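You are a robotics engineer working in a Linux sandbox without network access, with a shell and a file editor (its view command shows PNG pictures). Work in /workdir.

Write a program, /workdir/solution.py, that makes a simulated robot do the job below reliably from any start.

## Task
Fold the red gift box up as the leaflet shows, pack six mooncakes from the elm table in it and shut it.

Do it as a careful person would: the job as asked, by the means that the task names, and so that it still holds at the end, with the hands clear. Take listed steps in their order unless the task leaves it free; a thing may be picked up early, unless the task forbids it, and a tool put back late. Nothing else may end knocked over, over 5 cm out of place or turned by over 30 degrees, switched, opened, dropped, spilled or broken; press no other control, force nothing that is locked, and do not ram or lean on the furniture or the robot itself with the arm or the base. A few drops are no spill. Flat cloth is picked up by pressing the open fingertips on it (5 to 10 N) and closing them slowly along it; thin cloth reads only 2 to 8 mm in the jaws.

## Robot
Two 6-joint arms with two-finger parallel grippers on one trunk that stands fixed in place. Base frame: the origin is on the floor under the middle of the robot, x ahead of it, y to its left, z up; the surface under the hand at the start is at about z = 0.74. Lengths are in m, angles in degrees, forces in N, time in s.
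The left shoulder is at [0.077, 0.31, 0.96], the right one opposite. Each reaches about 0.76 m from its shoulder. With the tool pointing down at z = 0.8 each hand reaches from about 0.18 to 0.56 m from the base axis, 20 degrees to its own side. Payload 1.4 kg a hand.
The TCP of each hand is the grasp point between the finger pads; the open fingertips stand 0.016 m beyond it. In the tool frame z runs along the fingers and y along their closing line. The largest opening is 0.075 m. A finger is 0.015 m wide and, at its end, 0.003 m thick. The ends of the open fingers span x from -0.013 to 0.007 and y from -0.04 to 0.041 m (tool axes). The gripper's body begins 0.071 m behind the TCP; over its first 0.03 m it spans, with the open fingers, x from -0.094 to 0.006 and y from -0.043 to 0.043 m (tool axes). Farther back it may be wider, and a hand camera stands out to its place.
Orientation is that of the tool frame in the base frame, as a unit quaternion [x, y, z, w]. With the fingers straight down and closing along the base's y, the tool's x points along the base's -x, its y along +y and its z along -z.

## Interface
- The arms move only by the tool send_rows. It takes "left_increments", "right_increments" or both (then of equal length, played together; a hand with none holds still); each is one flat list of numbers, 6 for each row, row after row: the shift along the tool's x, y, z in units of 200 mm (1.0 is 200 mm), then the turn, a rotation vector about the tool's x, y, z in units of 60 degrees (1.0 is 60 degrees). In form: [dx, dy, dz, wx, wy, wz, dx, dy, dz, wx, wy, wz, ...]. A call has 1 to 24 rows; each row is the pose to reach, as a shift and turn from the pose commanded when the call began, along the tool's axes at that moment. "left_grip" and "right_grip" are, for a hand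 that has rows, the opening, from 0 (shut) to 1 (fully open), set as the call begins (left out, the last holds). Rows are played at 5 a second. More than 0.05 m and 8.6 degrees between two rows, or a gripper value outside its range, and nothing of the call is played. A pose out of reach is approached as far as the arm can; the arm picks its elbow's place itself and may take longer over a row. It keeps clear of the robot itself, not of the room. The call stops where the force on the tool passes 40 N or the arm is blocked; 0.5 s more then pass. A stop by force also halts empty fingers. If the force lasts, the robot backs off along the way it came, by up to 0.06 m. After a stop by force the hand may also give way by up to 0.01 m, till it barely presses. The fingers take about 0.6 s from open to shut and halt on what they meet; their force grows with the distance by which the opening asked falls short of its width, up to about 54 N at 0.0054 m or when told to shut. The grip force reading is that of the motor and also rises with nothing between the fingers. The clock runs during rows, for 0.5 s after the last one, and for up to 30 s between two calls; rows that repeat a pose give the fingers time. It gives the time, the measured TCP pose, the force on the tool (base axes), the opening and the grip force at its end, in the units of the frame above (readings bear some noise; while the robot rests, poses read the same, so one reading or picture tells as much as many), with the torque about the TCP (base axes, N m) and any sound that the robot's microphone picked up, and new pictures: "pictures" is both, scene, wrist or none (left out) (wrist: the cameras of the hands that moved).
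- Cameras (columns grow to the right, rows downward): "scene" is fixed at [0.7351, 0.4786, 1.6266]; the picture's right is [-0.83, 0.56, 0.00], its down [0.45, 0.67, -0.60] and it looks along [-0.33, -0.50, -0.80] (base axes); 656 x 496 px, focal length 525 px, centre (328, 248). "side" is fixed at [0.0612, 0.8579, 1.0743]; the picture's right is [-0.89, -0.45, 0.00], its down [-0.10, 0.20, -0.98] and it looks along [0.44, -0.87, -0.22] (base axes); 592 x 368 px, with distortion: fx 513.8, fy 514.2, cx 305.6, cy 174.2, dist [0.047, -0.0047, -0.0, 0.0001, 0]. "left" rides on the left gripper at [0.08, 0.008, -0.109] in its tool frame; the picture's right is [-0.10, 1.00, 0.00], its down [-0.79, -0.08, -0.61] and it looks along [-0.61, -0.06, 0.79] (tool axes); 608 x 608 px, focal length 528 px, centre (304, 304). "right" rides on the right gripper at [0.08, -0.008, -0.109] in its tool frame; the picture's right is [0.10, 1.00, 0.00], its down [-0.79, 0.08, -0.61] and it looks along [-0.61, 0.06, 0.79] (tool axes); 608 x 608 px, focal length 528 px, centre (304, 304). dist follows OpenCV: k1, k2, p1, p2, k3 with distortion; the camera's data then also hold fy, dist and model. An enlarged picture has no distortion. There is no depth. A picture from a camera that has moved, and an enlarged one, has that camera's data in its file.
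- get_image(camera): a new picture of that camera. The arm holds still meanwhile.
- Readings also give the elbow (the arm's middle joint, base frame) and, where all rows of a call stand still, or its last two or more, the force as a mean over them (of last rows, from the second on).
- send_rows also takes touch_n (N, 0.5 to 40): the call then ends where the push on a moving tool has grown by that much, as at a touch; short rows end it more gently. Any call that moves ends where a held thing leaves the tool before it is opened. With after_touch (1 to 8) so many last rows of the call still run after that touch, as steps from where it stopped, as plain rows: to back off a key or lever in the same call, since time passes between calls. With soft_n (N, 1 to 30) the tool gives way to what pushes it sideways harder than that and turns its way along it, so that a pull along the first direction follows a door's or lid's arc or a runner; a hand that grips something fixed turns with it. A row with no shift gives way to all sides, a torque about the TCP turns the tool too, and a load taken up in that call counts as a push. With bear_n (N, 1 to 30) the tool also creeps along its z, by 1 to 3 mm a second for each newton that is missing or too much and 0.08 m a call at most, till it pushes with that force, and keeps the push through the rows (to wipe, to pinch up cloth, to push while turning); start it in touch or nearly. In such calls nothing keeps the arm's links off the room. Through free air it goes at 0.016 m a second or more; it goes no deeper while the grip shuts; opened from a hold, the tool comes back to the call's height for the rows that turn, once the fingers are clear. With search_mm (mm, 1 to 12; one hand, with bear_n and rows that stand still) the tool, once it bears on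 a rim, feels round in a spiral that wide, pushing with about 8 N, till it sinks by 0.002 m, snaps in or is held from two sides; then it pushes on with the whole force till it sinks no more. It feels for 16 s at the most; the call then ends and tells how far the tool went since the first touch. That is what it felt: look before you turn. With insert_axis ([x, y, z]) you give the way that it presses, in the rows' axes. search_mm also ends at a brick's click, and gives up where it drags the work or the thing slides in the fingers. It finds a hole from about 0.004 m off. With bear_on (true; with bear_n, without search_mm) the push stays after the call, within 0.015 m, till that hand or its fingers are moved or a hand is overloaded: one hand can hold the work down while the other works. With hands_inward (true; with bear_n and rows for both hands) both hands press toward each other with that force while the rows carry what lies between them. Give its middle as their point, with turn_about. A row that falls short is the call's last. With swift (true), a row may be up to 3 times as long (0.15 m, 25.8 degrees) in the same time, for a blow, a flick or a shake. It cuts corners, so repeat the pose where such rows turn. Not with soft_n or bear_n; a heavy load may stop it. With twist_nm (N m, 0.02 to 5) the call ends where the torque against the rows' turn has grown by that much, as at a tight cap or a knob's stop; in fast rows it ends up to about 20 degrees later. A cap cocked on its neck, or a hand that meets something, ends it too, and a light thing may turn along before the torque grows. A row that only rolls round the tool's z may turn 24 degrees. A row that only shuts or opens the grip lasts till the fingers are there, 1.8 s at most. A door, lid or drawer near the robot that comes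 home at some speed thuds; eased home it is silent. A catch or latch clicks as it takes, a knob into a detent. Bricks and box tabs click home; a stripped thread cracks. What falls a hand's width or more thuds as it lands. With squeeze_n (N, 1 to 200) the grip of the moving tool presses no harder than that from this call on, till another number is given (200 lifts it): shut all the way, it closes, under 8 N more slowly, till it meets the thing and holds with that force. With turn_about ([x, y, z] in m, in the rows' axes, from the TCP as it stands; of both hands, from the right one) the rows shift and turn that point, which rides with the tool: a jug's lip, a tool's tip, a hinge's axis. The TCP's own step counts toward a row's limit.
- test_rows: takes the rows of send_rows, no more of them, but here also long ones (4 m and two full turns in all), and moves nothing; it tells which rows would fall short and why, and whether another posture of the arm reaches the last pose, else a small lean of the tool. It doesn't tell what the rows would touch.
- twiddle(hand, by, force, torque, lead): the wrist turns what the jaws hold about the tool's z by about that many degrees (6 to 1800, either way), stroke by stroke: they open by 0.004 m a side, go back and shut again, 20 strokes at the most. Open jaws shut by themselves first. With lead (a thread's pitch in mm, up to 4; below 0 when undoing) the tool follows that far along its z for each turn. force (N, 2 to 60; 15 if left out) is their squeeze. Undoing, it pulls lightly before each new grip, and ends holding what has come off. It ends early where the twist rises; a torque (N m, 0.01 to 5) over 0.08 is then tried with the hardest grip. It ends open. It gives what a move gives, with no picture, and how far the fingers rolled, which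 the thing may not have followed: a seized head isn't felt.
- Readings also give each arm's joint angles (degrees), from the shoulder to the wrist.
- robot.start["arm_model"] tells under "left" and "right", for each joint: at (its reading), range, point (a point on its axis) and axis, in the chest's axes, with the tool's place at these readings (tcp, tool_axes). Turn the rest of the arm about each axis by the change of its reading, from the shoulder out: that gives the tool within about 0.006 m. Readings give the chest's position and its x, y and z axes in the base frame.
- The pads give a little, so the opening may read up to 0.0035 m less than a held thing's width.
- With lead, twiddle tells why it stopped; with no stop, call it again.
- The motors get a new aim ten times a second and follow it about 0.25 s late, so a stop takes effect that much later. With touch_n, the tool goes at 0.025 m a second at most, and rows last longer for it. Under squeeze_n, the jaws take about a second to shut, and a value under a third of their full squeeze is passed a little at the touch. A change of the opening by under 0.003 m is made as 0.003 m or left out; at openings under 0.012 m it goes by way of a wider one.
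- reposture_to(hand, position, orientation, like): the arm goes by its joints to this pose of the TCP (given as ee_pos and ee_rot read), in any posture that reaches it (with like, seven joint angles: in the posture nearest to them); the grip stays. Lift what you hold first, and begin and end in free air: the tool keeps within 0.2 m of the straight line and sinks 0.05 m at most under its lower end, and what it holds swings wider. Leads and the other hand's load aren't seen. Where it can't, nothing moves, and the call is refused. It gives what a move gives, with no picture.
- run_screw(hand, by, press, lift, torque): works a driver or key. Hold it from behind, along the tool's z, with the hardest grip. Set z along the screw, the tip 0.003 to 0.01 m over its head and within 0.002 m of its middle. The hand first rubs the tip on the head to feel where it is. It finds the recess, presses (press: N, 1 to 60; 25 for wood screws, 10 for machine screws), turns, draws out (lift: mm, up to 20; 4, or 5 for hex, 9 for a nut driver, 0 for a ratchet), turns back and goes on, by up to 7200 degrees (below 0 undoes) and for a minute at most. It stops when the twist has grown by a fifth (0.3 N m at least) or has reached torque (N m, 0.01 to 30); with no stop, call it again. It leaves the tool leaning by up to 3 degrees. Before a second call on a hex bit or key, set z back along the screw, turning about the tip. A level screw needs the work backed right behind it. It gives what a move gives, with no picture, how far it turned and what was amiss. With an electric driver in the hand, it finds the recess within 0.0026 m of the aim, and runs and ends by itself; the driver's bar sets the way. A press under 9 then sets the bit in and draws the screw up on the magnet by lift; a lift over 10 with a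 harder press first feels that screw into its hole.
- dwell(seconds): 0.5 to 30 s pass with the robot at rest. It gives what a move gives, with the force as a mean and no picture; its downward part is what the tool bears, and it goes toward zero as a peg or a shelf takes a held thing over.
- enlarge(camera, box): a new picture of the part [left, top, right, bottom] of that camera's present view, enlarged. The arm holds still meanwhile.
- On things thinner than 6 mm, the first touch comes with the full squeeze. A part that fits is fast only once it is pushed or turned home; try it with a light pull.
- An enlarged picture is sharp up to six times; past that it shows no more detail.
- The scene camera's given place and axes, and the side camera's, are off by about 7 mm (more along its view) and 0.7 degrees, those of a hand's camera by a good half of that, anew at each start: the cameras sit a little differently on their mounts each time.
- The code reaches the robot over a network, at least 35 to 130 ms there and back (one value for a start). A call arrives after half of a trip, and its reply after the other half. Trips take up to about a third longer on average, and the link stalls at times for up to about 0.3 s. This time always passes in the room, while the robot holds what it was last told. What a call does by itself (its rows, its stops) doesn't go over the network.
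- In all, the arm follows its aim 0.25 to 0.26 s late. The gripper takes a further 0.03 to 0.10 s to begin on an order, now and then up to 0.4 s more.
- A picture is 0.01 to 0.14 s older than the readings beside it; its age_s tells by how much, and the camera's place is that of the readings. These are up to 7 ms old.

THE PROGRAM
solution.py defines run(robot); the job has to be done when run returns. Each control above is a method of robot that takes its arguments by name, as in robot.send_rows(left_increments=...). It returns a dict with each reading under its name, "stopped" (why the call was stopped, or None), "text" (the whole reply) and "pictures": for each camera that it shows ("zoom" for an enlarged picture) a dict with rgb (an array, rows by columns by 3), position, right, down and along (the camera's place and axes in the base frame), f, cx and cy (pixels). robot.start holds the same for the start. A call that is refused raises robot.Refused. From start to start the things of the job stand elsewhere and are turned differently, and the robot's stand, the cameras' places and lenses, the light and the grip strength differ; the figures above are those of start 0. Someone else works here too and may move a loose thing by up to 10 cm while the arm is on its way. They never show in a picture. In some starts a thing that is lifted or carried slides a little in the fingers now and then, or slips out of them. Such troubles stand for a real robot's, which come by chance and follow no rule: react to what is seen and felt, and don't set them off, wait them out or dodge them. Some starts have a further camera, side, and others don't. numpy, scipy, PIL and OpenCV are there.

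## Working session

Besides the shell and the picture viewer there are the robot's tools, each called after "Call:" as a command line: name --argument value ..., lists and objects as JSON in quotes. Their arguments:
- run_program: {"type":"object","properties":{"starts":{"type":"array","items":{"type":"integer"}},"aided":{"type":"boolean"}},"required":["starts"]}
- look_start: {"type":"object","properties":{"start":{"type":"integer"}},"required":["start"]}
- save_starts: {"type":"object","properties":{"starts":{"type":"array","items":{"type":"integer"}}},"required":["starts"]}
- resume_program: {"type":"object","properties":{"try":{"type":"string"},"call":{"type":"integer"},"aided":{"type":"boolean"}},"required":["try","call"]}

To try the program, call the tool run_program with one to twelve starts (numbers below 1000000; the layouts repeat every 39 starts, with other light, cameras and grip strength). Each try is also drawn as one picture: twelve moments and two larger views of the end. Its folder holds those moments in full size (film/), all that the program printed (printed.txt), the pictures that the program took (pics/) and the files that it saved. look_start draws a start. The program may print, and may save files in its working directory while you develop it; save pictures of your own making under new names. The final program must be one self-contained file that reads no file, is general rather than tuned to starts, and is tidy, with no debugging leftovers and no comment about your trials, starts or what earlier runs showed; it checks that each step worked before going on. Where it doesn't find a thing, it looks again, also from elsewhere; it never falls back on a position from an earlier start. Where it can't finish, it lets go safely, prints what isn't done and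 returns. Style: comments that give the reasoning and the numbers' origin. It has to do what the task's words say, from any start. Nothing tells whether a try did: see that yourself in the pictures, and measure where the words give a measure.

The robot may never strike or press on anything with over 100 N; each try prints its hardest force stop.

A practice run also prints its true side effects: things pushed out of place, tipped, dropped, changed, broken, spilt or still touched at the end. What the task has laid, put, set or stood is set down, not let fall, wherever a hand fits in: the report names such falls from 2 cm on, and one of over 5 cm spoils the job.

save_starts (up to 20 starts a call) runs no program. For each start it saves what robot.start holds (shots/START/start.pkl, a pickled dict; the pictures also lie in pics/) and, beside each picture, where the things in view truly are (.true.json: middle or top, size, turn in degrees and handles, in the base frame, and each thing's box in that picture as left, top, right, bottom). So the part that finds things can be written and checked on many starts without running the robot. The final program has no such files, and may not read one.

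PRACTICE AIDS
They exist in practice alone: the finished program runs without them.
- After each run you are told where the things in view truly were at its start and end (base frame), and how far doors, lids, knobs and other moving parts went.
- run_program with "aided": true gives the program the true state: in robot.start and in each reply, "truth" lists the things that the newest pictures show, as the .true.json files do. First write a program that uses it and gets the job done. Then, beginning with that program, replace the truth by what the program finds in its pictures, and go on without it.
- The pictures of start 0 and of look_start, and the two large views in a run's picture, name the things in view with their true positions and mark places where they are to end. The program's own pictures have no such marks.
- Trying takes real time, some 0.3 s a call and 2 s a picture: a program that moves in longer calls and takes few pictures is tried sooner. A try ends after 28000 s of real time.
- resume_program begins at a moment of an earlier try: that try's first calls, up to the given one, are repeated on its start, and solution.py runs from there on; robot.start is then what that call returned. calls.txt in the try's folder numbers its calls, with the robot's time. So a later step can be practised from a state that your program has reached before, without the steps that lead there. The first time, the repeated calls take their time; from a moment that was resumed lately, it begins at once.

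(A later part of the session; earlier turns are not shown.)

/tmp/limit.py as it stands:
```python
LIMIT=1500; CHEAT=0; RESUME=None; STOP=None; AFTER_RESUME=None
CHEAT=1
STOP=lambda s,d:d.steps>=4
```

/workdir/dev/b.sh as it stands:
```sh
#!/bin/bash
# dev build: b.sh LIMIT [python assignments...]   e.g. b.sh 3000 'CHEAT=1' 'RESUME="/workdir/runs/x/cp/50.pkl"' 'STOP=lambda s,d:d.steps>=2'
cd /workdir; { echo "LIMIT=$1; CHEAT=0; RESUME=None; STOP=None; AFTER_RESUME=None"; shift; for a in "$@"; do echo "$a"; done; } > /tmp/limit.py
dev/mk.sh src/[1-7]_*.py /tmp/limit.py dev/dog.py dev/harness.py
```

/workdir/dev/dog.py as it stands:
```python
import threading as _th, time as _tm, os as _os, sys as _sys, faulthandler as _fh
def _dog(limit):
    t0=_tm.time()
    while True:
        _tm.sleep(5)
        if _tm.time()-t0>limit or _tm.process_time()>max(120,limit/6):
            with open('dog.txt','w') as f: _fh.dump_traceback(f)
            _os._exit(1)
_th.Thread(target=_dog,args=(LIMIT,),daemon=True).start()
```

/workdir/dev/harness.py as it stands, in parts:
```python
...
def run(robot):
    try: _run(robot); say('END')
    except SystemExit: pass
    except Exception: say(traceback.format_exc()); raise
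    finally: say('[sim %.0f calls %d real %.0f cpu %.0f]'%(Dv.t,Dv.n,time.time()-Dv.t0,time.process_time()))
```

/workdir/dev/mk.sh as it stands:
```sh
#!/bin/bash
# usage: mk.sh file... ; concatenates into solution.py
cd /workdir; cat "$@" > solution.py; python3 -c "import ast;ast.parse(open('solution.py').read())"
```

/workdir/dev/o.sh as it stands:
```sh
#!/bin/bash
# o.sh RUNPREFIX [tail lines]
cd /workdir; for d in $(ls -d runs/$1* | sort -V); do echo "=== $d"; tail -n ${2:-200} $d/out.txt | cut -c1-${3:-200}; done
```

```bash
cd /workdir; free -m; sed -i "s/finally: say('\[sim %.0f calls %d real %.0f cpu %.0f\]'%(Dv.t,Dv.n,time.time()-Dv.t0,time.process_time()))/finally: say('[sim %.0f calls %d real %.0f cpu %.0f rss %d]'%(Dv.t,Dv.n,time.time()-Dv.t0,time.process_time(),__import__('resource').getrusage(0).ru_maxrss\/\/1024))/" dev/harness.py; tail -2 dev/harness.py; mkdir -p /tmp/snap; rm -rf /tmp/snap/*; (nohup nice -n 19 python3 dev/mock.py $(seq 0 38) > /tmp/mock_all.txt 2>&1 &) ; sleep 45; ps -o rss,cmd -C python3; dev/b.sh 2700 'CHEAT=1'
```

```text
               total        used        free      shared  buff/cache   available
Mem:            3984         309        3572          13         327        3674
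Swap:              0           0           0
    except Exception: say(traceback.format_exc()); raise
    finally: say('[sim %.0f calls %d real %.0f cpu %.0f rss %d]'%(Dv.t,Dv.n,time.time()-Dv.t0,time.process_time(),__import__('resource').getrusage(0).ru_maxrss//1024))
  RSS CMD
```

```bash
ps -eo pid,rss,etime,cmd | grep -i mock | head; cat /tmp/mock_all.txt
```

```text
13517  2760       00:00 grep -i mock
== 0 box [0.502, 0.014] 146.0 edge 0.26 end -0.53 leaflet x 0.65 6 cakes
   RaiseSides sN sF beN Carry beF feN feF CreaseRim RollFront LiftLid Carry wF Carry wN Carry flap c1 c2 c3 c4 c5 c6 ShutLid:0.3 PressLid
   sim 743 s, 304 calls, 109 pics, cpu 41
```

Call:
run_program --starts '[32,35,23,30,7,12,0,18]' --aided true

```text
start 32: the program crashed; ended at 1098 s after 534 calls; force stops 0; side effects: cake box front is still touched; cake box inner is still touched; cake box right dust is still touched; picture: runs/092_start32/film.png
truly, at the start (base frame, m): red gift box middle [0.422, 0.037, 0.741], turned -179.0 degrees; mooncake middle [0.487, -0.297, 0.753], turned -10.0 degrees; red gift box inside top [0.422, 0.035, 0.743], turned -179.0 degrees; mooncake middle [0.638, -0.2, 0.753], turned 44.0 degrees; mooncake middle [0.501, 0.286, 0.753], turned -73.0 degrees; mooncake middle [0.642, 0.145, 0.753], turned 20.0 degrees; mooncake middle [0.407, -0.313, 0.753], turned -39.0 degrees; mooncake middle [0.353, 0.274, 0.753], turned -104.0 degrees; red gift box right lid wing middle [0.317, -0.152, 0.741], turned to 0.0 degrees (shut 90.0, open 0.0); red gift box right back ear middle [0.306, -0.059, 0.741], turned to 0.0 degrees (shut 90.0, open 0.0); red gift box lid middle [0.425, -0.147, 0.741], turned to 0.0 degrees (shut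 90.0, open 0.0); red gift box back wall middle [0.423, -0.058, 0.741], turned to -0.0 degrees (shut 90.0, open 0.0); red gift box right side middle [0.305, 0.035, 0.741], turned to 0.0 degrees (shut 90.0, open 0.0); red gift box lid flap middle [0.426, -0.233, 0.741], turned to 0.0 degrees (shut 90.0, open 0.0); green lead middle [0.393, 0.445, 0.742]; wide green plug middle [0.372, 0.559, 0.744], turned -107.0 degrees
truly, at the end (base frame, m): red gift box middle [0.429, 0.028, 0.742], turned 157.0 degrees; mooncake middle [0.487, -0.297, 0.753], turned -10.0 degrees; red gift box inside top [0.428, 0.027, 0.744], turned 157.0 degrees; mooncake middle [0.638, -0.2, 0.753], turned 44.0 degrees; mooncake middle [0.501, 0.286, 0.753], turned -73.0 degrees; mooncake middle [0.642, 0.145, 0.753], turned 20.0 degrees; mooncake middle [0.342, -0.324, 0.753], turned -32.0 degrees; mooncake middle [0.353, 0.274, 0.753], turned -104.0 degrees; red gift box wall top middle [0.457, 0.093, 0.784], turned to 77.0 degrees (shut 90.0, open 0.0); red gift box inner wall middle [0.456, 0.091, 0.765], turned to 103.4 degrees (shut 90.0, open 0.0); red gift box front wall middle [0.458, 0.096, 0.763], turned to 89.7 degrees (shut 90.0, open 0.0); red gift box right lid wing middle [0.275, -0.074, 0.819], turned to 50.7 degrees (shut 90.0, open 0.0); red gift box left front ear middle [0.523, 0.065, 0.763], turned to 89.5 degrees (shut 90.0, open 0.0); red gift box right front ear middle [0.391, 0.121, 0.764], turned to 89.5 degrees (shut 90.0, open 0.0); red gift box left side middle [0.518, -0.01, 0.762], turned to 88.5 degrees (shut 90.0, open 0.0); red gift box right side middle [0.34, 0.066, 0.763], turned to 88.4 degrees (shut 90.0, open 0.0)
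truly, parts that move: red gift box right lid wing turns from 90 (shut) to 0 (open) degrees: 0 at the start, 0 to 50.7 on the way, 50.7 at the end; red gift box right back ear turns from 90 (shut) to 0 (open) degrees: 0 at the start, -1.3 to 146.5 on the way, 86.8 at the end; red gift box lid turns from 90 (shut) to 0 (open) degrees: 0 at the start, -0.3 to 21.3 on the way, 16.6 at the end; red gift box back wall turns from 90 (shut) to 0 (open) degrees: -0 at the start, -0.9 to 66.6 on the way, 31.9 at the end; red gift box right side turns from 90 (shut) to 0 (open) degrees: 0 at the start, 0 to 131.4 on the way, 88.4 at the end; red gift box lid flap turns from 90 (shut) to 0 (open) degrees: 0 at the start, -0.6 to 20.8 on the way, 4 at the end; red gift box right front ear turns from 90 (shut) to 0 (open) degrees: 0 at the start, -0.7 to 134.4 on the way, 89.5 at the end; red gift box inner wall turns from 90 (shut) to 0 (open) degrees: 0 at the start, 0 to 104.1 on the way, 103.4 at the end

start 35: the program ran to its end; ended at 888 s after 413 calls; force stops 1, the hardest at 40 N; side effects: none; picture: runs/092_start35/film.png
truly, at the start (base frame, m): red gift box middle [0.393, -0.033, 0.741], turned 178.0 degrees; mooncake middle [0.403, 0.214, 0.753], turned -48.0 degrees; red gift box inside top [0.393, -0.035, 0.743], turned 178.0 degrees; mooncake middle [0.507, -0.387, 0.753], turned 57.0 degrees; mooncake middle [0.426, -0.385, 0.753], turned -23.0 degrees; mooncake middle [0.323, -0.387, 0.753], turned -72.0 degrees; mooncake middle [0.512, 0.265, 0.753], turned 8.0 degrees; mooncake middle [0.283, 0.226, 0.753], turned -116.0 degrees; red gift box right back ear middle [0.273, -0.123, 0.741], turned to 0.0 degrees (shut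 90.0, open 0.0); red gift box right lid wing middle [0.279, -0.216, 0.741], turned to 0.0 degrees (shut 90.0, open 0.0); red gift box right front ear middle [0.28, 0.068, 0.741], turned to 0.0 degrees (shut 90.0, open 0.0); red gift box back wall middle [0.39, -0.128, 0.741], turned to -0.0 degrees (shut 90.0, open 0.0); red gift box lid middle [0.387, -0.217, 0.741], turned to 0.0 degrees (shut 90.0, open 0.0); red gift box right side middle [0.276, -0.029, 0.741], turned to 0.0 degrees (shut 90.0, open 0.0); red gift box wall top middle [0.398, 0.086, 0.741], turned to -0.0 degrees (shut 90.0, open 0.0); red gift box front wall middle [0.397, 0.062, 0.741], turned to -0.0 degrees (shut 90.0, open 0.0)
truly, at the end (base frame, m): red gift box middle [0.394, -0.007, 0.742], turned 171.0 degrees; mooncake middle [0.403, 0.214, 0.753], turned -48.0 degrees; red gift box inside top [0.394, -0.009, 0.743], turned 171.0 degrees; mooncake middle [0.507, -0.387, 0.753], turned 57.0 degrees; mooncake middle [0.426, -0.414, 0.753], turned -23.0 degrees; mooncake middle [0.321, -0.398, 0.753], turned -66.0 degrees; mooncake middle [0.512, 0.265, 0.753], turned 8.0 degrees; mooncake middle [0.283, 0.226, 0.753], turned -116.0 degrees; red gift box right lid wing middle [0.258, -0.174, 0.742], turned to 0.2 degrees (shut 90.0, open 0.0); red gift box lid flap middle [0.351, -0.273, 0.742], turned to 0.1 degrees (shut 90.0, open 0.0); red gift box lid middle [0.365, -0.189, 0.742], turned to 0.0 degrees (shut 90.0, open 0.0); red gift box right front ear middle [0.329, 0.08, 0.769], turned to 79.1 degrees (shut 90.0, open 0.0); green lead middle [0.343, 0.395, 0.742]; red gift box inner wall middle [0.409, 0.08, 0.797], turned to 3.1 degrees (shut 90.0, open 0.0); red gift box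 right back ear middle [0.303, -0.066, 0.768], turned to 85.7 degrees (shut 90.0, open 0.0); red gift box wall top middle [0.41, 0.09, 0.776], turned to 62.6 degrees (shut 90.0, open 0.0)
truly, parts that move: red gift box right back ear turns from 90 (shut) to 0 (open) degrees: 0 at the start, -0.1 to 145.9 on the way, 85.7 at the end; red gift box right lid wing turns from 90 (shut) to 0 (open) degrees: 0 at the start, 0 to 0.3 on the way, 0.2 at the end; red gift box right front ear turns from 90 (shut) to 0 (open) degrees: 0 at the start, -0.5 to 134 on the way, 79.1 at the end; red gift box back wall turns from 90 (shut) to 0 (open) degrees: -0 at the start, -0.7 to 14.4 on the way, -0 at the end; red gift box lid turns from 90 (shut) to 0 (open) degrees: 0 at the start, -0.3 to 2.9 on the way, 0 at the end; red gift box right side turns from 90 (shut) to 0 (open) degrees: 0 at the start, 0 to 122.5 on the way, 72.5 at the end; red gift box wall top turns from 90 (shut) to 0 (open) degrees: -0 at the start, -0.1 to 114.9 on the way, 62.6 at the end; red gift box front wall turns from 90 (shut) to 0 (open) degrees: -0 at the start, -5 to 91.9 on the way, 51.3 at the end
('side', 1): stopped in row 3 (left hand): the force on the tool passed its limit at 40 N (the readings are from after the stop); the commanded pose is now the measured one
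('back ear', -1): row 15 (row 15: the arm would meet the other arm; short by 0.03 m and 3.0 degrees)
Not done: RollFront doesn't work out.

start 23: the program ran to its end; ended at 840 s after 380 calls; force stops 1, the hardest at 40 N; side effects: none; picture: runs/092_start23/film.png
truly, at the start (base frame, m): red gift box middle [0.395, 0.015, 0.741], turned -178.0 degrees; mooncake middle [0.535, 0.204, 0.753], turned 13.0 degrees; red gift box inside top [0.395, 0.014, 0.743], turned -178.0 degrees; mooncake middle [0.427, -0.329, 0.753], turned -3.0 degrees; mooncake middle [0.36, 0.245, 0.753], turned -59.0 degrees; mooncake middle [0.456, 0.286, 0.753], turned -50.0 degrees; mooncake middle [0.345, -0.336, 0.753], turned -62.0 degrees; mooncake middle [0.599, -0.279, 0.753], turned 54.0 degrees; red gift box right lid wing middle [0.294, -0.175, 0.741], turned to 0.0 degrees (shut 90.0, open 0.0); red gift box right back ear middle [0.281, -0.082, 0.741], turned to 0.0 degrees (shut 90.0, open 0.0); red gift box lid middle [0.401, -0.169, 0.741], turned to 0.0 degrees (shut 90.0, open 0.0); red gift box right front ear middle [0.276, 0.108, 0.741], turned to 0.0 degrees (shut 90.0, open 0.0); red gift box back wall middle [0.398, -0.08, 0.741], turned to -0.0 degrees (shut 90.0, open 0.0); red gift box right side middle [0.278, 0.012, 0.741], turned to 0.0 degrees (shut 90.0, open 0.0); red gift box lid flap middle [0.403, -0.254, 0.741], turned to 0.0 degrees (shut 90.0, open 0.0); red gift box front wall middle [0.393, 0.11, 0.741], turned to -0.0 degrees (shut 90.0, open 0.0)
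truly, at the end (base frame, m): red gift box middle [0.403, -0.117, 0.741], turned -171.0 degrees; mooncake middle [0.543, 0.224, 0.753], turned 17.0 degrees; red gift box inside top [0.403, -0.119, 0.743], turned -171.0 degrees; mooncake middle [0.436, -0.424, 0.753], turned -2.0 degrees; mooncake middle [0.36, 0.245, 0.753], turned -59.0 degrees; mooncake middle [0.456, 0.286, 0.753], turned -50.0 degrees; mooncake middle [0.323, -0.392, 0.753], turned -86.0 degrees; mooncake middle [0.599, -0.28, 0.753], turned 54.0 degrees; red gift box right back ear middle [0.334, -0.201, 0.768], turned to 85.7 degrees (shut 90.0, open 0.0); red gift box right side middle [0.301, -0.133, 0.761], turned to 71.8 degrees (shut 90.0, open 0.0); red gift box right front ear middle [0.313, -0.055, 0.769], turned to 80.2 degrees (shut 90.0, open 0.0); red gift box inner wall middle [0.389, -0.031, 0.798], turned to 4.2 degrees (shut 90.0, open 0.0); red gift box wall top middle [0.387, -0.02, 0.777], turned to 62.6 degrees (shut 90.0, open 0.0); red gift box right lid wing middle [0.326, -0.319, 0.742], turned to 0.1 degrees (shut 90.0, open 0.0); red gift box back wall middle [0.418, -0.211, 0.742], turned to 0.4 degrees (shut 90.0, open 0.0); red gift box front wall middle [0.389, -0.031, 0.758], turned to 52.1 degrees (shut 90.0, open 0.0)
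truly, parts that move: red gift box right lid wing turns from 90 (shut) to 0 (open) degrees: 0 at the start, 0 to 0.1 on the way, 0.1 at the end; red gift box right back ear turns from 90 (shut) to 0 (open) degrees: 0 at the start, -1.3 to 145.8 on the way, 85.7 at the end; red gift box lid turns from 90 (shut) to 0 (open) degrees: 0 at the start, -1.1 to 3.1 on the way, -0.5 at the end; red gift box right front ear turns from 90 (shut) to 0 (open) degrees: 0 at the start, 0 to 135.6 on the way, 80.2 at the end; red gift box back wall turns from 90 (shut) to 0 (open) degrees: -0 at the start, -4 to 15.2 on the way, 0.4 at the end; red gift box right side turns from 90 (shut) to 0 (open) degrees: 0 at the start, 0 to 121.6 on the way, 71.8 at the end; red gift box lid flap turns from 90 (shut) to 0 (open) degrees: 0 at the start, 0 to 0.2 on the way, 0.1 at the end; red gift box front wall turns from 90 (shut) to 0 (open) degrees: -0 at the start, -0.5 to 92.4 on the way, 52.1 at the end
RollFront: stopped in row 8 (left hand): the force on the tool passed its limit at 40 N (the readings are from after the stop); the commanded pose is now the measured one
Not done: RollFront doesn't work out.

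start 30: the program ran to its end; ended at 1083 s after 460 calls; force stops 0; side effects: none; picture: runs/092_start30/film.png
truly, at the start (base frame, m): red gift box middle [0.402, -0.026, 0.741], turned 150.0 degrees; mooncake middle [0.268, 0.15, 0.753], turned -78.0 degrees; red gift box inside top [0.401, -0.028, 0.743], turned 150.0 degrees; mooncake middle [0.641, -0.33, 0.753], turned 11.0 degrees; mooncake middle [0.54, 0.173, 0.753], turned 30.0 degrees; mooncake middle [0.41, -0.345, 0.753], turned -31.0 degrees; mooncake middle [0.498, -0.226, 0.753], turned -49.0 degrees; mooncake middle [0.452, 0.232, 0.753], turned -69.0 degrees; small green plug middle [0.364, 0.507, 0.744], turned 88.0 degrees; wide green plug middle [0.322, 0.509, 0.744], turned -107.0 degrees; wide yellow plug middle [0.402, 0.509, 0.744], turned -21.0 degrees; red gift box lid middle [0.309, -0.185, 0.741], turned to 0.0 degrees (shut 90.0, open 0.0); red gift box lid flap middle [0.267, -0.259, 0.741], turned to 0.0 degrees (shut 90.0, open 0.0); red gift box left lid wing middle [0.401, -0.242, 0.741], turned to 0.0 degrees (shut 90.0, open 0.0); pocket torch middle [0.518, 0.514, 0.804], turned -90.0 degrees; small yellow plug middle [0.444, 0.507, 0.744], turned 83.0 degrees
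truly, at the end (base frame, m): red gift box middle [0.425, 0.03, 0.742], turned 154.0 degrees; mooncake middle [0.267, 0.154, 0.753], turned -77.0 degrees; red gift box inside top [0.424, 0.028, 0.743], turned 154.0 degrees; mooncake middle [0.641, -0.33, 0.753], turned 11.0 degrees; mooncake middle [0.54, 0.173, 0.753], turned 30.0 degrees; mooncake middle [0.41, -0.345, 0.753], turned -31.0 degrees; mooncake middle [0.519, -0.231, 0.753], turned -59.0 degrees; mooncake middle [0.452, 0.232, 0.753], turned -69.0 degrees; red gift box lid flap middle [0.308, -0.213, 0.742], turned to 1.2 degrees (shut 90.0, open 0.0); red gift box lid middle [0.345, -0.136, 0.742], turned to 0.1 degrees (shut 90.0, open 0.0); red gift box right front ear middle [0.385, 0.125, 0.768], turned to 94.8 degrees (shut 90.0, open 0.0); red gift box left lid wing middle [0.441, -0.185, 0.742], turned to 1.3 degrees (shut 90.0, open 0.0); green lead middle [0.343, 0.395, 0.742]; red gift box right side middle [0.333, 0.074, 0.762], turned to 75.9 degrees (shut 90.0, open 0.0); red gift box right lid wing middle [0.247, -0.093, 0.742], turned to 1.1 degrees (shut 90.0, open 0.0); red gift box inner wall middle [0.454, 0.09, 0.793], turned to 58.5 degrees (shut 90.0, open 0.0)
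truly, parts that move: red gift box lid turns from 90 (shut) to 0 (open) degrees: 0 at the start, -0.3 to 7.8 on the way, 0.1 at the end; red gift box lid flap turns from 90 (shut) to 0 (open) degrees: 0 at the start, 0 to 1.4 on the way, 1.2 at the end; red gift box left lid wing turns from 90 (shut) to 0 (open) degrees: 0 at the start, 0 to 7.4 on the way, 1.3 at the end; red gift box back wall turns from 90 (shut) to 0 (open) degrees: -0 at the start, -9.9 to 14.7 on the way, -0 at the end; red gift box right front ear turns from 90 (shut) to 0 (open) degrees: 0 at the start, -0.8 to 159.7 on the way, 94.8 at the end; red gift box right lid wing turns from 90 (shut) to 0 (open) degrees: 0 at the start, 0 to 1.5 on the way, 1.1 at the end; red gift box left back ear turns from 90 (shut) to 0 (open) degrees: 0 at the start, -22.2 to 145.7 on the way, 85.2 at the end; red gift box right back ear turns from 90 (shut) to 0 (open) degrees: 0 at the start, -0.8 to 146.9 on the way, 85.9 at the end
Not done: RollFront doesn't work out.

start 7: the program ran to its end; ended at 624 s after 261 calls; force stops 0; side effects: none; picture: runs/092_start7/film.png
truly, at the start (base frame, m): red gift box middle [0.37, -0.085, 0.741], turned 154.0 degrees; mooncake middle [0.366, 0.163, 0.753], turned -94.0 degrees; red gift box inside top [0.369, -0.087, 0.743], turned 154.0 degrees; mooncake middle [0.452, 0.213, 0.753], turned 25.0 degrees; mooncake middle [0.456, 0.127, 0.753], turned -53.0 degrees; mooncake middle [0.469, -0.456, 0.753], turned 34.0 degrees; mooncake middle [0.453, -0.366, 0.753], turned -25.0 degrees; mooncake middle [0.335, -0.444, 0.753], turned -52.0 degrees; wide green plug middle [0.322, 0.459, 0.744], turned -107.0 degrees; green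 lead middle [0.343, 0.345, 0.742]; small green plug middle [0.364, 0.457, 0.744], turned 88.0 degrees; wide yellow plug middle [0.402, 0.459, 0.744], turned -21.0 degrees; yellow lead middle [0.423, 0.345, 0.742]; small yellow plug middle [0.444, 0.457, 0.744], turned 83.0 degrees; pocket torch middle [0.518, 0.464, 0.804], turned -90.0 degrees; red gift box back wall middle [0.328, -0.17, 0.741], turned to -0.0 degrees (shut 90.0, open 0.0)
truly, at the end (base frame, m): red gift box middle [0.362, -0.051, 0.743], turned 141.0 degrees; mooncake middle [0.366, 0.163, 0.753], turned -94.0 degrees; red gift box inside top [0.361, -0.052, 0.745], turned 141.0 degrees; mooncake middle [0.452, 0.213, 0.753], turned 25.0 degrees; mooncake middle [0.456, 0.127, 0.753], turned -53.0 degrees; mooncake middle [0.469, -0.456, 0.753], turned 34.0 degrees; mooncake middle [0.453, -0.366, 0.753], turned -25.0 degrees; mooncake middle [0.335, -0.444, 0.753], turned -52.0 degrees; red gift box left lid wing middle [0.328, -0.264, 0.743], turned to 1.3 degrees (shut 90.0, open 0.0); red gift box lid middle [0.246, -0.194, 0.742], turned to 5.6 degrees (shut 90.0, open 0.0); red gift box left back ear middle [0.377, -0.164, 0.772], turned to 69.7 degrees (shut 90.0, open 0.0); red gift box right front ear middle [0.344, 0.088, 0.761], turned to -0.4 degrees (shut 90.0, open 0.0); red gift box lid flap middle [0.193, -0.26, 0.744], turned to 0.2 degrees (shut 90.0, open 0.0); red gift box back wall middle [0.302, -0.125, 0.743], turned to -6.2 degrees (shut 90.0, open 0.0); red gift box right side middle [0.284, 0.013, 0.764], turned to 78.6 degrees (shut 90.0, open 0.0); red gift box right back ear middle [0.256, -0.058, 0.769], turned to 85.6 degrees (shut 90.0, open 0.0)
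truly, parts that move: red gift box back wall turns from 90 (shut) to 0 (open) degrees: -0 at the start, -22.5 to 14.9 on the way, -6.2 at the end; red gift box lid turns from 90 (shut) to 0 (open) degrees: -0 at the start, -0 to 5.6 on the way, 5.6 at the end; red gift box lid flap turns from 90 (shut) to 0 (open) degrees: 0 at the start, 0 to 0.2 on the way, 0.2 at the end; red gift box right lid wing turns from 90 (shut) to 0 (open) degrees: 0 at the start, 0 to 0.1 on the way, 0.1 at the end; red gift box left lid wing turns from 90 (shut) to 0 (open) degrees: 0 at the start, 0 to 7.4 on the way, 1.3 at the end; red gift box right front ear turns from 90 (shut) to 0 (open) degrees: 0 at the start, -0.8 to 0 on the way, -0.4 at the end; red gift box right back ear turns from 90 (shut) to 0 (open) degrees: 0 at the start, -1.3 to 145.8 on the way, 85.6 at the end; red gift box wall top turns from 90 (shut) to 0 (open) degrees: -0 at the start, -0.2 to 1.7 on the way, -0.1 at the end
Not done: ('side', -1) doesn't work out.

start 12: the program ran to its end; ended at 425 s after 172 calls; force stops 0; side effects: none; picture: runs/092_start12/film.png
truly, at the start (base frame, m): red gift box middle [0.515, 0.106, 0.741], turned 152.0 degrees; mooncake middle [0.483, 0.341, 0.753], turned -86.0 degrees; red gift box inside top [0.514, 0.104, 0.743], turned 152.0 degrees; mooncake middle [0.75, -0.204, 0.753], turned 56.0 degrees; mooncake middle [0.445, -0.264, 0.753], turned -95.0 degrees; mooncake middle [0.589, 0.342, 0.753], turned -48.0 degrees; mooncake middle [0.553, -0.258, 0.753], turned 5.0 degrees; mooncake middle [0.675, 0.338, 0.753], turned -13.0 degrees; red gift box right lid wing middle [0.331, -0.008, 0.741], turned to 0.0 degrees (shut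 90.0, open 0.0); red gift box lid flap middle [0.387, -0.131, 0.741], turned to 0.0 degrees (shut 90.0, open 0.0); red gift box lid middle [0.427, -0.057, 0.741], turned to -0.0 degrees (shut 90.0, open 0.0); red gift box right back ear middle [0.367, 0.078, 0.741], turned to 0.0 degrees (shut 90.0, open 0.0); red gift box back wall middle [0.47, 0.022, 0.741], turned to -0.0 degrees (shut 90.0, open 0.0); red gift box left lid wing middle [0.52, -0.11, 0.741], turned to 0.0 degrees (shut 90.0, open 0.0); red gift box right side middle [0.411, 0.161, 0.741], turned to 0.0 degrees (shut 90.0, open 0.0); red gift box left back ear middle [0.573, -0.033, 0.741], turned to 0.0 degrees (shut 90.0, open 0.0)
truly, at the end (base frame, m): red gift box middle [0.517, 0.103, 0.742], turned -147.0 degrees; mooncake middle [0.483, 0.341, 0.753], turned -86.0 degrees; red gift box inside top [0.518, 0.102, 0.743], turned -147.0 degrees; mooncake middle [0.75, -0.204, 0.753], turned 56.0 degrees; mooncake middle [0.445, -0.264, 0.753], turned -95.0 degrees; mooncake middle [0.589, 0.342, 0.753], turned -48.0 degrees; mooncake middle [0.553, -0.258, 0.753], turned 5.0 degrees; mooncake middle [0.675, 0.338, 0.753], turned -13.0 degrees; red gift box inner wall middle [0.44, 0.223, 0.742], turned to -0.0 degrees (shut 90.0, open 0.0); red gift box right lid wing middle [0.528, -0.112, 0.742], turned to 0.2 degrees (shut 90.0, open 0.0); red gift box right back ear middle [0.489, -0.001, 0.768], turned to 85.5 degrees (shut 90.0, open 0.0); red gift box right front ear middle [0.379, 0.129, 0.761], turned to -0.4 degrees (shut 90.0, open 0.0); red gift box wall top middle [0.453, 0.203, 0.742], turned to 0.0 degrees (shut 90.0, open 0.0); red gift box right side middle [0.431, 0.048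, 0.761], turned to 74.1 degrees (shut 90.0, open 0.0); red gift box front wall middle [0.466, 0.183, 0.742], turned to 0.2 degrees (shut 90.0, open 0.0); green lead middle [0.493, 0.495, 0.742]
truly, parts that move: red gift box right lid wing turns from 90 (shut) to 0 (open) degrees: 0 at the start, 0 to 0.2 on the way, 0.2 at the end; red gift box lid flap turns from 90 (shut) to 0 (open) degrees: 0 at the start, 0 to 0.1 on the way, 0.1 at the end; red gift box lid turns from 90 (shut) to 0 (open) degrees: -0 at the start, -0.1 to 2.3 on the way, -0.1 at the end; red gift box right back ear turns from 90 (shut) to 0 (open) degrees: 0 at the start, -1.2 to 145.7 on the way, 85.5 at the end; red gift box back wall turns from 90 (shut) to 0 (open) degrees: -0 at the start, -0.5 to 3.4 on the way, -0.1 at the end; red gift box left lid wing turns from 90 (shut) to 0 (open) degrees: 0 at the start, 0 to 0.1 on the way, 0.1 at the end; red gift box right side turns from 90 (shut) to 0 (open) degrees: 0 at the start, 0 to 125.5 on the way, 74.1 at the end; red gift box left back ear turns from 90 (shut) to 0 (open) degrees: 0 at the start, -11 to 0.3 on the way, -1.1 at the end
RaiseSides: stopped in row 20 (right hand): the arm was blocked (hand on something outside); the commanded pose is now the measured one
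RaiseSides: stopped in row 20 (right hand): the arm was blocked (hand on something outside); the commanded pose is now the measured one
('back ear', -1): no way is free
('back ear', -1): no way is free
('back ear', -1): no way is free
('back ear', -1): no way is free
('back ear', -1): no way is free
Not done: ('back ear', -1) doesn't work out.

start 0: the program crashed; ended at 1149 s after 528 calls; force stops 0; side effects: none; picture: runs/092_start0/film.png
truly, at the start (base frame, m): red gift box middle [0.502, 0.014, 0.741], turned 146.0 degrees; mooncake middle [0.606, -0.395, 0.753], turned 0.0 degrees; red gift box inside top [0.501, 0.012, 0.743], turned 146.0 degrees; mooncake middle [0.502, 0.252, 0.753], turned -53.0 degrees; mooncake middle [0.332, 0.2, 0.753], turned -66.0 degrees; mooncake middle [0.467, -0.327, 0.753], turned -20.0 degrees; mooncake middle [0.598, 0.234, 0.753], turned 2.0 degrees; mooncake middle [0.388, -0.348, 0.753], turned -32.0 degrees; red gift box lid flap middle [0.35, -0.208, 0.741], turned to 0.0 degrees (shut 90.0, open 0.0); red gift box lid middle [0.398, -0.138, 0.741], turned to 0.0 degrees (shut 90.0, open 0.0); red gift box right lid wing middle [0.308, -0.08, 0.741], turned to 0.0 degrees (shut 90.0, open 0.0); red gift box left lid wing middle [0.485, -0.201, 0.741], turned to 0.0 degrees (shut 90.0, open 0.0); wide green plug middle [0.372, 0.509, 0.744], turned -107.0 degrees; red gift box back wall middle [0.449, -0.064, 0.741], turned to -0.0 degrees (shut 90.0, open 0.0); green lead middle [0.393, 0.395, 0.742]; small green plug middle [0.414, 0.507, 0.744], turned 88.0 degrees
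truly, at the end (base frame, m): red gift box middle [0.397, 0.066, 0.741], turned 173.0 degrees; mooncake middle [0.452, 0.027, 0.756], turned -5.0 degrees; red gift box inside top [0.397, 0.064, 0.743], turned 173.0 degrees; mooncake middle [0.462, 0.081, 0.756], turned -92.0 degrees; mooncake middle [0.394, 0.034, 0.756], turned -133.0 degrees; mooncake middle [0.402, 0.087, 0.756], turned -25.0 degrees; mooncake middle [0.334, 0.035, 0.756], turned 96.0 degrees; mooncake middle [0.347, 0.095, 0.756], turned 49.0 degrees; red gift box wall top middle [0.406, 0.136, 0.783], turned to 79.7 degrees (shut 90.0, open 0.0); red gift box lid middle [0.397, 0.06, 0.779], turned to 93.2 degrees (shut 90.0, open 0.0); red gift box inner wall middle [0.406, 0.132, 0.764], turned to 99.1 degrees (shut 90.0, open 0.0); red gift box lid flap middle [0.405, 0.129, 0.76], turned to 86.9 degrees (shut 90.0, open 0.0); red gift box front wall middle [0.407, 0.139, 0.762], turned to 89.4 degrees (shut 90.0, open 0.0); red gift box right front ear middle [0.336, 0.145, 0.762], turned to 89.5 degrees (shut 90.0, open 0.0); red gift box left front ear middle [0.477, 0.127, 0.762], turned to 89.5 degrees (shut 90.0, open 0.0); red gift box right lid wing middle [0.305, 0.074, 0.764], turned to 87.3 degrees (shut 90.0, open 0.0)
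truly, parts that move: red gift box lid flap turns from 90 (shut) to 0 (open) degrees: 0 at the start, -0.1 to 120.2 on the way, 86.9 at the end; red gift box lid turns from 90 (shut) to 0 (open) degrees: 0 at the start, 0 to 93.2 on the way, 93.2 at the end; red gift box right lid wing turns from 90 (shut) to 0 (open) degrees: 0 at the start, 0 to 143.7 on the way, 87.3 at the end; red gift box left lid wing turns from 90 (shut) to 0 (open) degrees: 0 at the start, 0 to 145.7 on the way, 86.9 at the end; red gift box back wall turns from 90 (shut) to 0 (open) degrees: -0 at the start, -3.5 to 90.8 on the way, 86.6 at the end; red gift box right front ear turns from 90 (shut) to 0 (open) degrees: 0 at the start, -0.5 to 134.5 on the way, 89.5 at the end; red gift box right back ear turns from 90 (shut) to 0 (open) degrees: 0 at the start, -1.4 to 146.7 on the way, 89.3 at the end; red gift box front wall turns from 90 (shut) to 0 (open) degrees: -0 at the start, -0.6 to 92.7 on the way, 89.4 at the end
RollFront: stopped in row 13 (left hand): the arm was blocked; the commanded pose is now the measured one
cake 4: a cake isn't where it was

start 18: the program ran to its end; ended at 779 s after 359 calls; force stops 0; side effects: none; picture: runs/092_start18/film.png
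truly, at the start (base frame, m): red gift box middle [0.445, 0.029, 0.741], turned 150.0 degrees; mooncake middle [0.507, 0.268, 0.753], turned -39.0 degrees; red gift box inside top [0.444, 0.027, 0.743], turned 150.0 degrees; mooncake middle [0.664, -0.361, 0.753], turned 36.0 degrees; mooncake middle [0.474, -0.328, 0.753], turned -29.0 degrees; mooncake middle [0.392, 0.244, 0.753], turned -94.0 degrees; mooncake middle [0.378, -0.331, 0.753], turned -39.0 degrees; mooncake middle [0.662, 0.191, 0.753], turned 35.0 degrees; wide green plug middle [0.372, 0.509, 0.744], turned -107.0 degrees; red gift box lid middle [0.353, -0.131, 0.741], turned to -0.0 degrees (shut 90.0, open 0.0); small green plug middle [0.414, 0.507, 0.744], turned 88.0 degrees; red gift box right lid wing middle [0.259, -0.08, 0.741], turned to 0.0 degrees (shut 90.0, open 0.0); red gift box lid flap middle [0.311, -0.205, 0.741], turned to 0.0 degrees (shut 90.0, open 0.0); wide yellow plug middle [0.452, 0.509, 0.744], turned -21.0 degrees; red gift box back wall middle [0.398, -0.054, 0.741], turned to -0.0 degrees (shut 90.0, open 0.0); green lead middle [0.393, 0.395, 0.742]
truly, at the end (base frame, m): red gift box middle [0.415, -0.087, 0.741], turned 170.0 degrees; mooncake middle [0.507, 0.268, 0.753], turned -39.0 degrees; red gift box inside top [0.415, -0.089, 0.743], turned 170.0 degrees; mooncake middle [0.664, -0.361, 0.753], turned 36.0 degrees; mooncake middle [0.484, -0.365, 0.753], turned -4.0 degrees; mooncake middle [0.392, 0.244, 0.753], turned -94.0 degrees; mooncake middle [0.363, -0.391, 0.753], turned -21.0 degrees; mooncake middle [0.662, 0.191, 0.753], turned 35.0 degrees; red gift box right back ear middle [0.325, -0.146, 0.767], turned to 85.9 degrees (shut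 90.0, open 0.0); red gift box right lid wing middle [0.278, -0.254, 0.742], turned to 0.1 degrees (shut 90.0, open 0.0); red gift box lid middle [0.384, -0.269, 0.742], turned to -0.7 degrees (shut 90.0, open 0.0); red gift box back wall middle [0.399, -0.181, 0.742], turned to 0.6 degrees (shut 90.0, open 0.0); red gift box lid flap middle [0.37, -0.353, 0.742], turned to 0.1 degrees (shut 90.0, open 0.0); red gift box left back ear middle [0.477, -0.172, 0.764], turned to 82.9 degrees (shut 90.0, open 0.0); red gift box right side middle [0.315, -0.07, 0.761], turned to 75.1 degrees (shut 90.0, open 0.0); red gift box left lid wing middle [0.49, -0.29, 0.742], turned to 1.2 degrees (shut 90.0, open 0.0)
truly, parts that move: red gift box lid turns from 90 (shut) to 0 (open) degrees: -0 at the start, -0.8 to 2.4 on the way, -0.7 at the end; red gift box right lid wing turns from 90 (shut) to 0 (open) degrees: 0 at the start, 0 to 0.1 on the way, 0.1 at the end; red gift box lid flap turns from 90 (shut) to 0 (open) degrees: 0 at the start, 0 to 0.1 on the way, 0.1 at the end; red gift box back wall turns from 90 (shut) to 0 (open) degrees: -0 at the start, -2.9 to 15.1 on the way, 0.6 at the end; red gift box left lid wing turns from 90 (shut) to 0 (open) degrees: 0 at the start, 0 to 7.1 on the way, 1.2 at the end; red gift box right front ear turns from 90 (shut) to 0 (open) degrees: 0 at the start, -1 to 134.7 on the way, 79.7 at the end; red gift box right back ear turns from 90 (shut) to 0 (open) degrees: 0 at the start, -1.5 to 146 on the way, 85.9 at the end; red gift box front wall turns from 90 (shut) to 0 (open) degrees: -0 at the start, -2.3 to 92.6 on the way, 52.6 at the end
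Not done: RollFront doesn't work out.
```

```bash
cd /workdir; dev/o.sh 092_start0 200 190 | sed 's/; the commanded pose.*//; s/\[real.*//' 
```

```text
=== runs/092_start0
  calibrate@19 t=34 v10 8.9s B(0.503,0.013,145)  | err(-1,-0,-0.6)   cakes 9+0
RaiseSides@19 0.68 left ((30, 30), 95, 0, 30, -1) (0.02, 35, 270, 0)  
  look@46 t=99 v3 4.4s B(0.501,0.018,145) sN51 sF32 | err(-1,1,-0.1)   cakes 10+0
sN@46 0.93 right (147, 0, 35, -1)   
  look@62 t=141 v3 3.4s B(0.501,0.014,145) sN76 sF32 | err(0,1,-0.4)   cakes 9+0
sN@62 0.93 right (147, 0, 35, -1)   
  look@77 t=179 v3 3.1s B(0.499,0.010,144) sN78 sF32 | err(0,2,-0.5)   cakes 10+0
sF@77 0.66 right (140, 0, -35, 1)   
  look@93 t=218 v3 3.2s B(0.508,0.012,144) sN78 sF83 | err(1,2,-0.6)   cakes 10+0
beN@93 0.92 left (0, 1, 0) (0.22, 30, 0, 180)  
  look@109 t=260 v3 3.0s B(0.508,0.012,144) sN78 sF83 beN86 | err(1,2,-0.6)   cakes 10+0
Carry@109 1.03 left (('side', 1), 0, 0, 1)  -> (0.42,0.00,164) 
  look@122 t=284 v3 3.2s B(0.421,0.003,164) sN78 sF83 beN86 | err(2,2,-0.3)   cakes 11+0
beF@122 0.75 right (12, 1, 0) (-0.135, 30, 120, 0)  
  look@138 t=328 v3 2.4s B(0.420,0.002,164) sN78 sF83 beN86 beF85 | err(2,2,-0.4)   cakes 11+0
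feN@138 1.03 left (0, -1, 0) (0.16, 0, 210, 0)  
  look@154 t=365 v3 2.9s B(0.420,0.002,164) sN78 sF83 feN80 beN86 beF85 | err(3,3,-0.4)  STALE? ri=-12 VISION FAIL cakes 11+0
feF@154 0.76 left (36, -1, 34) (0.16, 0, 180, 0)  
  look@170 t=402 v3 4.0s B(0.425,0.002,162) sN78 sF82 feN80 feF80 beN86 beF85 | err(2,2,-0.8)   cakes 11+0
CreaseRim@170 0.93 left (12, -0.018, 30, -1) (0.04, 30, 270, 0)  
  look@199 t=462 v3 3.2s B(0.428,-0.003,162) fr23 ri60 in4 sN76 sF79 feN79 feF80 beN86 beF85 | err(3,2,-0.1) in+9  cakes 9+0
RollFront@199 0.75 left (35, -1) (0.05, 0, 150, 0)  
   call 225 stopped in row 13 (left hand): the arm was blocked
  TROUBLE@225 stopped in row 13 (left hand): the arm was blocked
  look@231 t=525 v3 3.8s B(0.423,-0.009,164) fr52 ri61 in33 sN78 sF83 feN80 feF82 beN86 beF85 | err(3,1,-0.0) feN+5 STALE? in=54 VISION FAIL cakes 11+0
RollFront@231 0.63 left (20, -1) (0.05, 0, 180, 0)  
   call 245 stopped in row 3 (left hand): the held thing left the tool
   call 248 stopped in row 1 (left hand): the held thing left the tool
   call 251 stopped in row 2 (left hand): the held thing left the tool
   call 261 stopped in row 5 (left hand): the held thing left the tool
  look@268 t=593 v3 2.1s B(0.415,-0.001,164) fr90 ri70 in108 sN88 sF88 feN90 feF90 beN86 beF85 | err(3,2,-0.3) feN-8  cakes 11+0
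LockFront@268 0.95 left (20, -1, 0)   
   call 274   click, click
  look@281 t=616 v3 3.2s B(0.416,-0.000,164) fr89 ri80 in98 sN88 sF88 feN90 feF90 beN86 beF85 | err(3,2,-0.5) feN-8  cakes 11+0
Carry@281 0.98 left ('front', 0, 20, -1)  -> (0.42,0.03,172) 
  look@292 t=634 v3 4.0s B(0.420,0.024,172) fr89 ri80 in99 sN88 sF88 feN90 feF90 beN86 beF85 | err(2,2,-0.5) feN-8 ri-11 STALE? in=52 VISION FAIL cakes 10+0
LiftLid@292 0.79 right (14, 0, -30, 1) (0.02, 30, 90, 0)  
  look@315 t=680 v3 3.0s B(0.421,0.023,173) fr89 ri80 in99 ba32 li18 fl4 sN88 sF88 feN90 feF90 beN87 beF87 | err(4,3,-0.5) feN-8  cakes 8+0
Carry@315 1.02 left ('front', 0, 0, -1)  -> (0.42,0.06,156) 
  look@326 t=703 v3 1.9s B(0.418,0.061,156) fr89 ri80 in98 ba32 li17 fl4 sN88 sF88 feN90 feF90 beN87 beF87 | err(2,3,-0.1) feN-6  cakes 8+0
Carry@326 1.02 left ('front', 0, 0, -1)  -> (0.42,0.09,140) 
  look@337 t=725 v3 2.0s B(0.421,0.090,140) fr89 ri80 in99 ba32 li17 fl4 sN88 sF88 feN90 feF90 beN87 beF87 | err(2,3,-0.9) feN-7  cakes 8+0
wF@337 0.57 right (45, 1, 0, 0) (0, -1, 0)  
  look@355 t=762 v3 1.8s B(0.422,0.091,140) fr89 ri80 in99 ba32 li18 fl4 sN88 sF88 feN90 feF90 beN87 beF87 wF86 | err(2,4,-0.9) feN-7 STALE? ri=94 VISION FAIL cakes 8+0
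Carry@355 1.01 left ('front', 0, 0, -1)  -> (0.42,0.06,164) 
  look@366 t=785 v3 3.3s B(0.421,0.062,163) fr89 ri80 in99 ba32 li17 fl4 sN88 sF88 feN90 feF90 beN87 beF87 wF86 | err(3,3,-1.1) ri-12 VISION FAIL cakes 9+0
wN@366 0.37 right (45, -1, 50, 0) (0, -1, 0)  
  look@384 t=829 v3 3.1s B(0.421,0.062,162) fr89 ri80 in99 ba32 li17 fl4 sN88 sF88 feN90 feF90 beN87 beF87 wN85 wF86 | err(3,4,-0.6) feN-7  cakes 9+0
flap@384 0.51 right (10, -0.04, -20, 1) (0, -1, 0)  
  look@402 t=866 v3 4.0s B(0.422,0.064,162) fr89 ri80 in99 ba32 li16 fl70 sN88 sF88 feN90 feF90 beN87 beF87 wN85 wF86 | err(3,3,-0.7) feN-6 ri-12 STALE? ba=12 in=123 VISION FAIL cakes 9+0
c1@402 0.66 right (18, 165) (18, 150, 0)  
  look@415 t=897 v3 3.8s B(0.421,0.064,162) fr89 ri80 in99 ba12 li16 fl70 sN88 sF88 feN90 feF90 beN87 beF87 wN85 wF86 | err(3,3,-0.7) feN-6 ri-9 STALE? in=120 VISION FAIL cakes 7+1
c2@415 0.63 left (30, 240) (30, 135, 0)  
  look@427 t=925 v3 3.8s B(0.422,0.064,162) fr89 ri80 in99 ba12 li16 fl70 sN88 sF88 feN90 feF90 beN87 beF87 wN85 wF86 | err(3,3,-0.7) feN-6 ri-9 STALE? in=119 VISION FAIL cakes 5+2
c3@427 0.65 left (18, 255) (18, 165, 0)  
  look@440 t=954 v3 3.9s B(0.422,0.064,162) fr89 ri80 in99 ba12 li16 fl70 sN88 sF88 feN90 feF90 beN87 beF87 wN85 wF86 | err(3,3,-0.7) feN-6 ri-9 STALE? in=120 VISION FAIL cakes 3+3
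c4@440 0.65 right (18, 255) (18, 225, 0)  
  TROUBLE@442 a cake isn't where it was in ['do:2253']
  look@448 t=968 v3 3.1s B(0.422,0.064,162) fr89 ri80 in99 ba12 li16 fl70 sN88 sF88 feN90 feF90 beN87 beF87 wN85 wF86 | err(2,3,-0.7) feN-6 ri-9 STALE? in=119 VISION FAIL cakes 3+3
c4@448 0.65 right (18, 240) (18, 225, 0)  
  look@461 t=996 v3 3.8s B(0.422,0.064,162) fr89 ri80 in99 ba12 li16 fl70 sN88 sF88 feN90 feF90 beN87 beF87 wN85 wF86 | err(3,3,-0.7) feN-6 ri+11  cakes 2+4
c5@461 0.64 right (18, 105) (18, 225, 0)  
  look@474 t=1027 v3 3.2s B(0.422,0.064,162) fr89 ri80 in99 ba12 li16 fl70 sN88 sF88 feN90 feF90 beN87 beF87 wN85 wF86 | err(2,3,-0.7) feN-6 ri+13 VISION FAIL cakes 1+5
c6@474 0.63 left (18, 120) (18, 225, 0)  
  look@486 t=1051 v3 3.1s B(0.422,0.064,162) fr89 ri80 in99 ba12 li16 fl70 sN88 sF88 feN90 feF90 beN87 beF87 wN85 wF86 | err(2,3,-0.8) feN-6 ri+11  cakes 0+6
Carry@486 0.68 left ('front', -0.04, 20, -1)  -> (0.39,0.06,172) 
  look@497 t=1073 v3 1.6s B(0.394,0.062,172) fr89 ri80 in99 ba12 li16 fl70 sN88 sF88 feN90 feF90 beN87 beF87 wN85 wF86 | err(3,2,-0.0) feN-7 ri+15 in-5 VISION FAIL cakes 0+6
ShutLid@497 0.27 left (35, -1) (0, 1)  
   call 508 stopped in row 6 (left hand): the held thing left the tool
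  look@523 t=1132 v3 3.1s B(0.393,0.064,172) fr89 ri80 in99 ba87 li90 fl88 sN88 sF88 feN90 feF90 beN89 beF89 wN87 wF86 | err(3,3,-0.8) feN-7 wN-4 fl+4 fr-4  cakes 0+6
PressLid@523 1.04 left (0, 240)   
```

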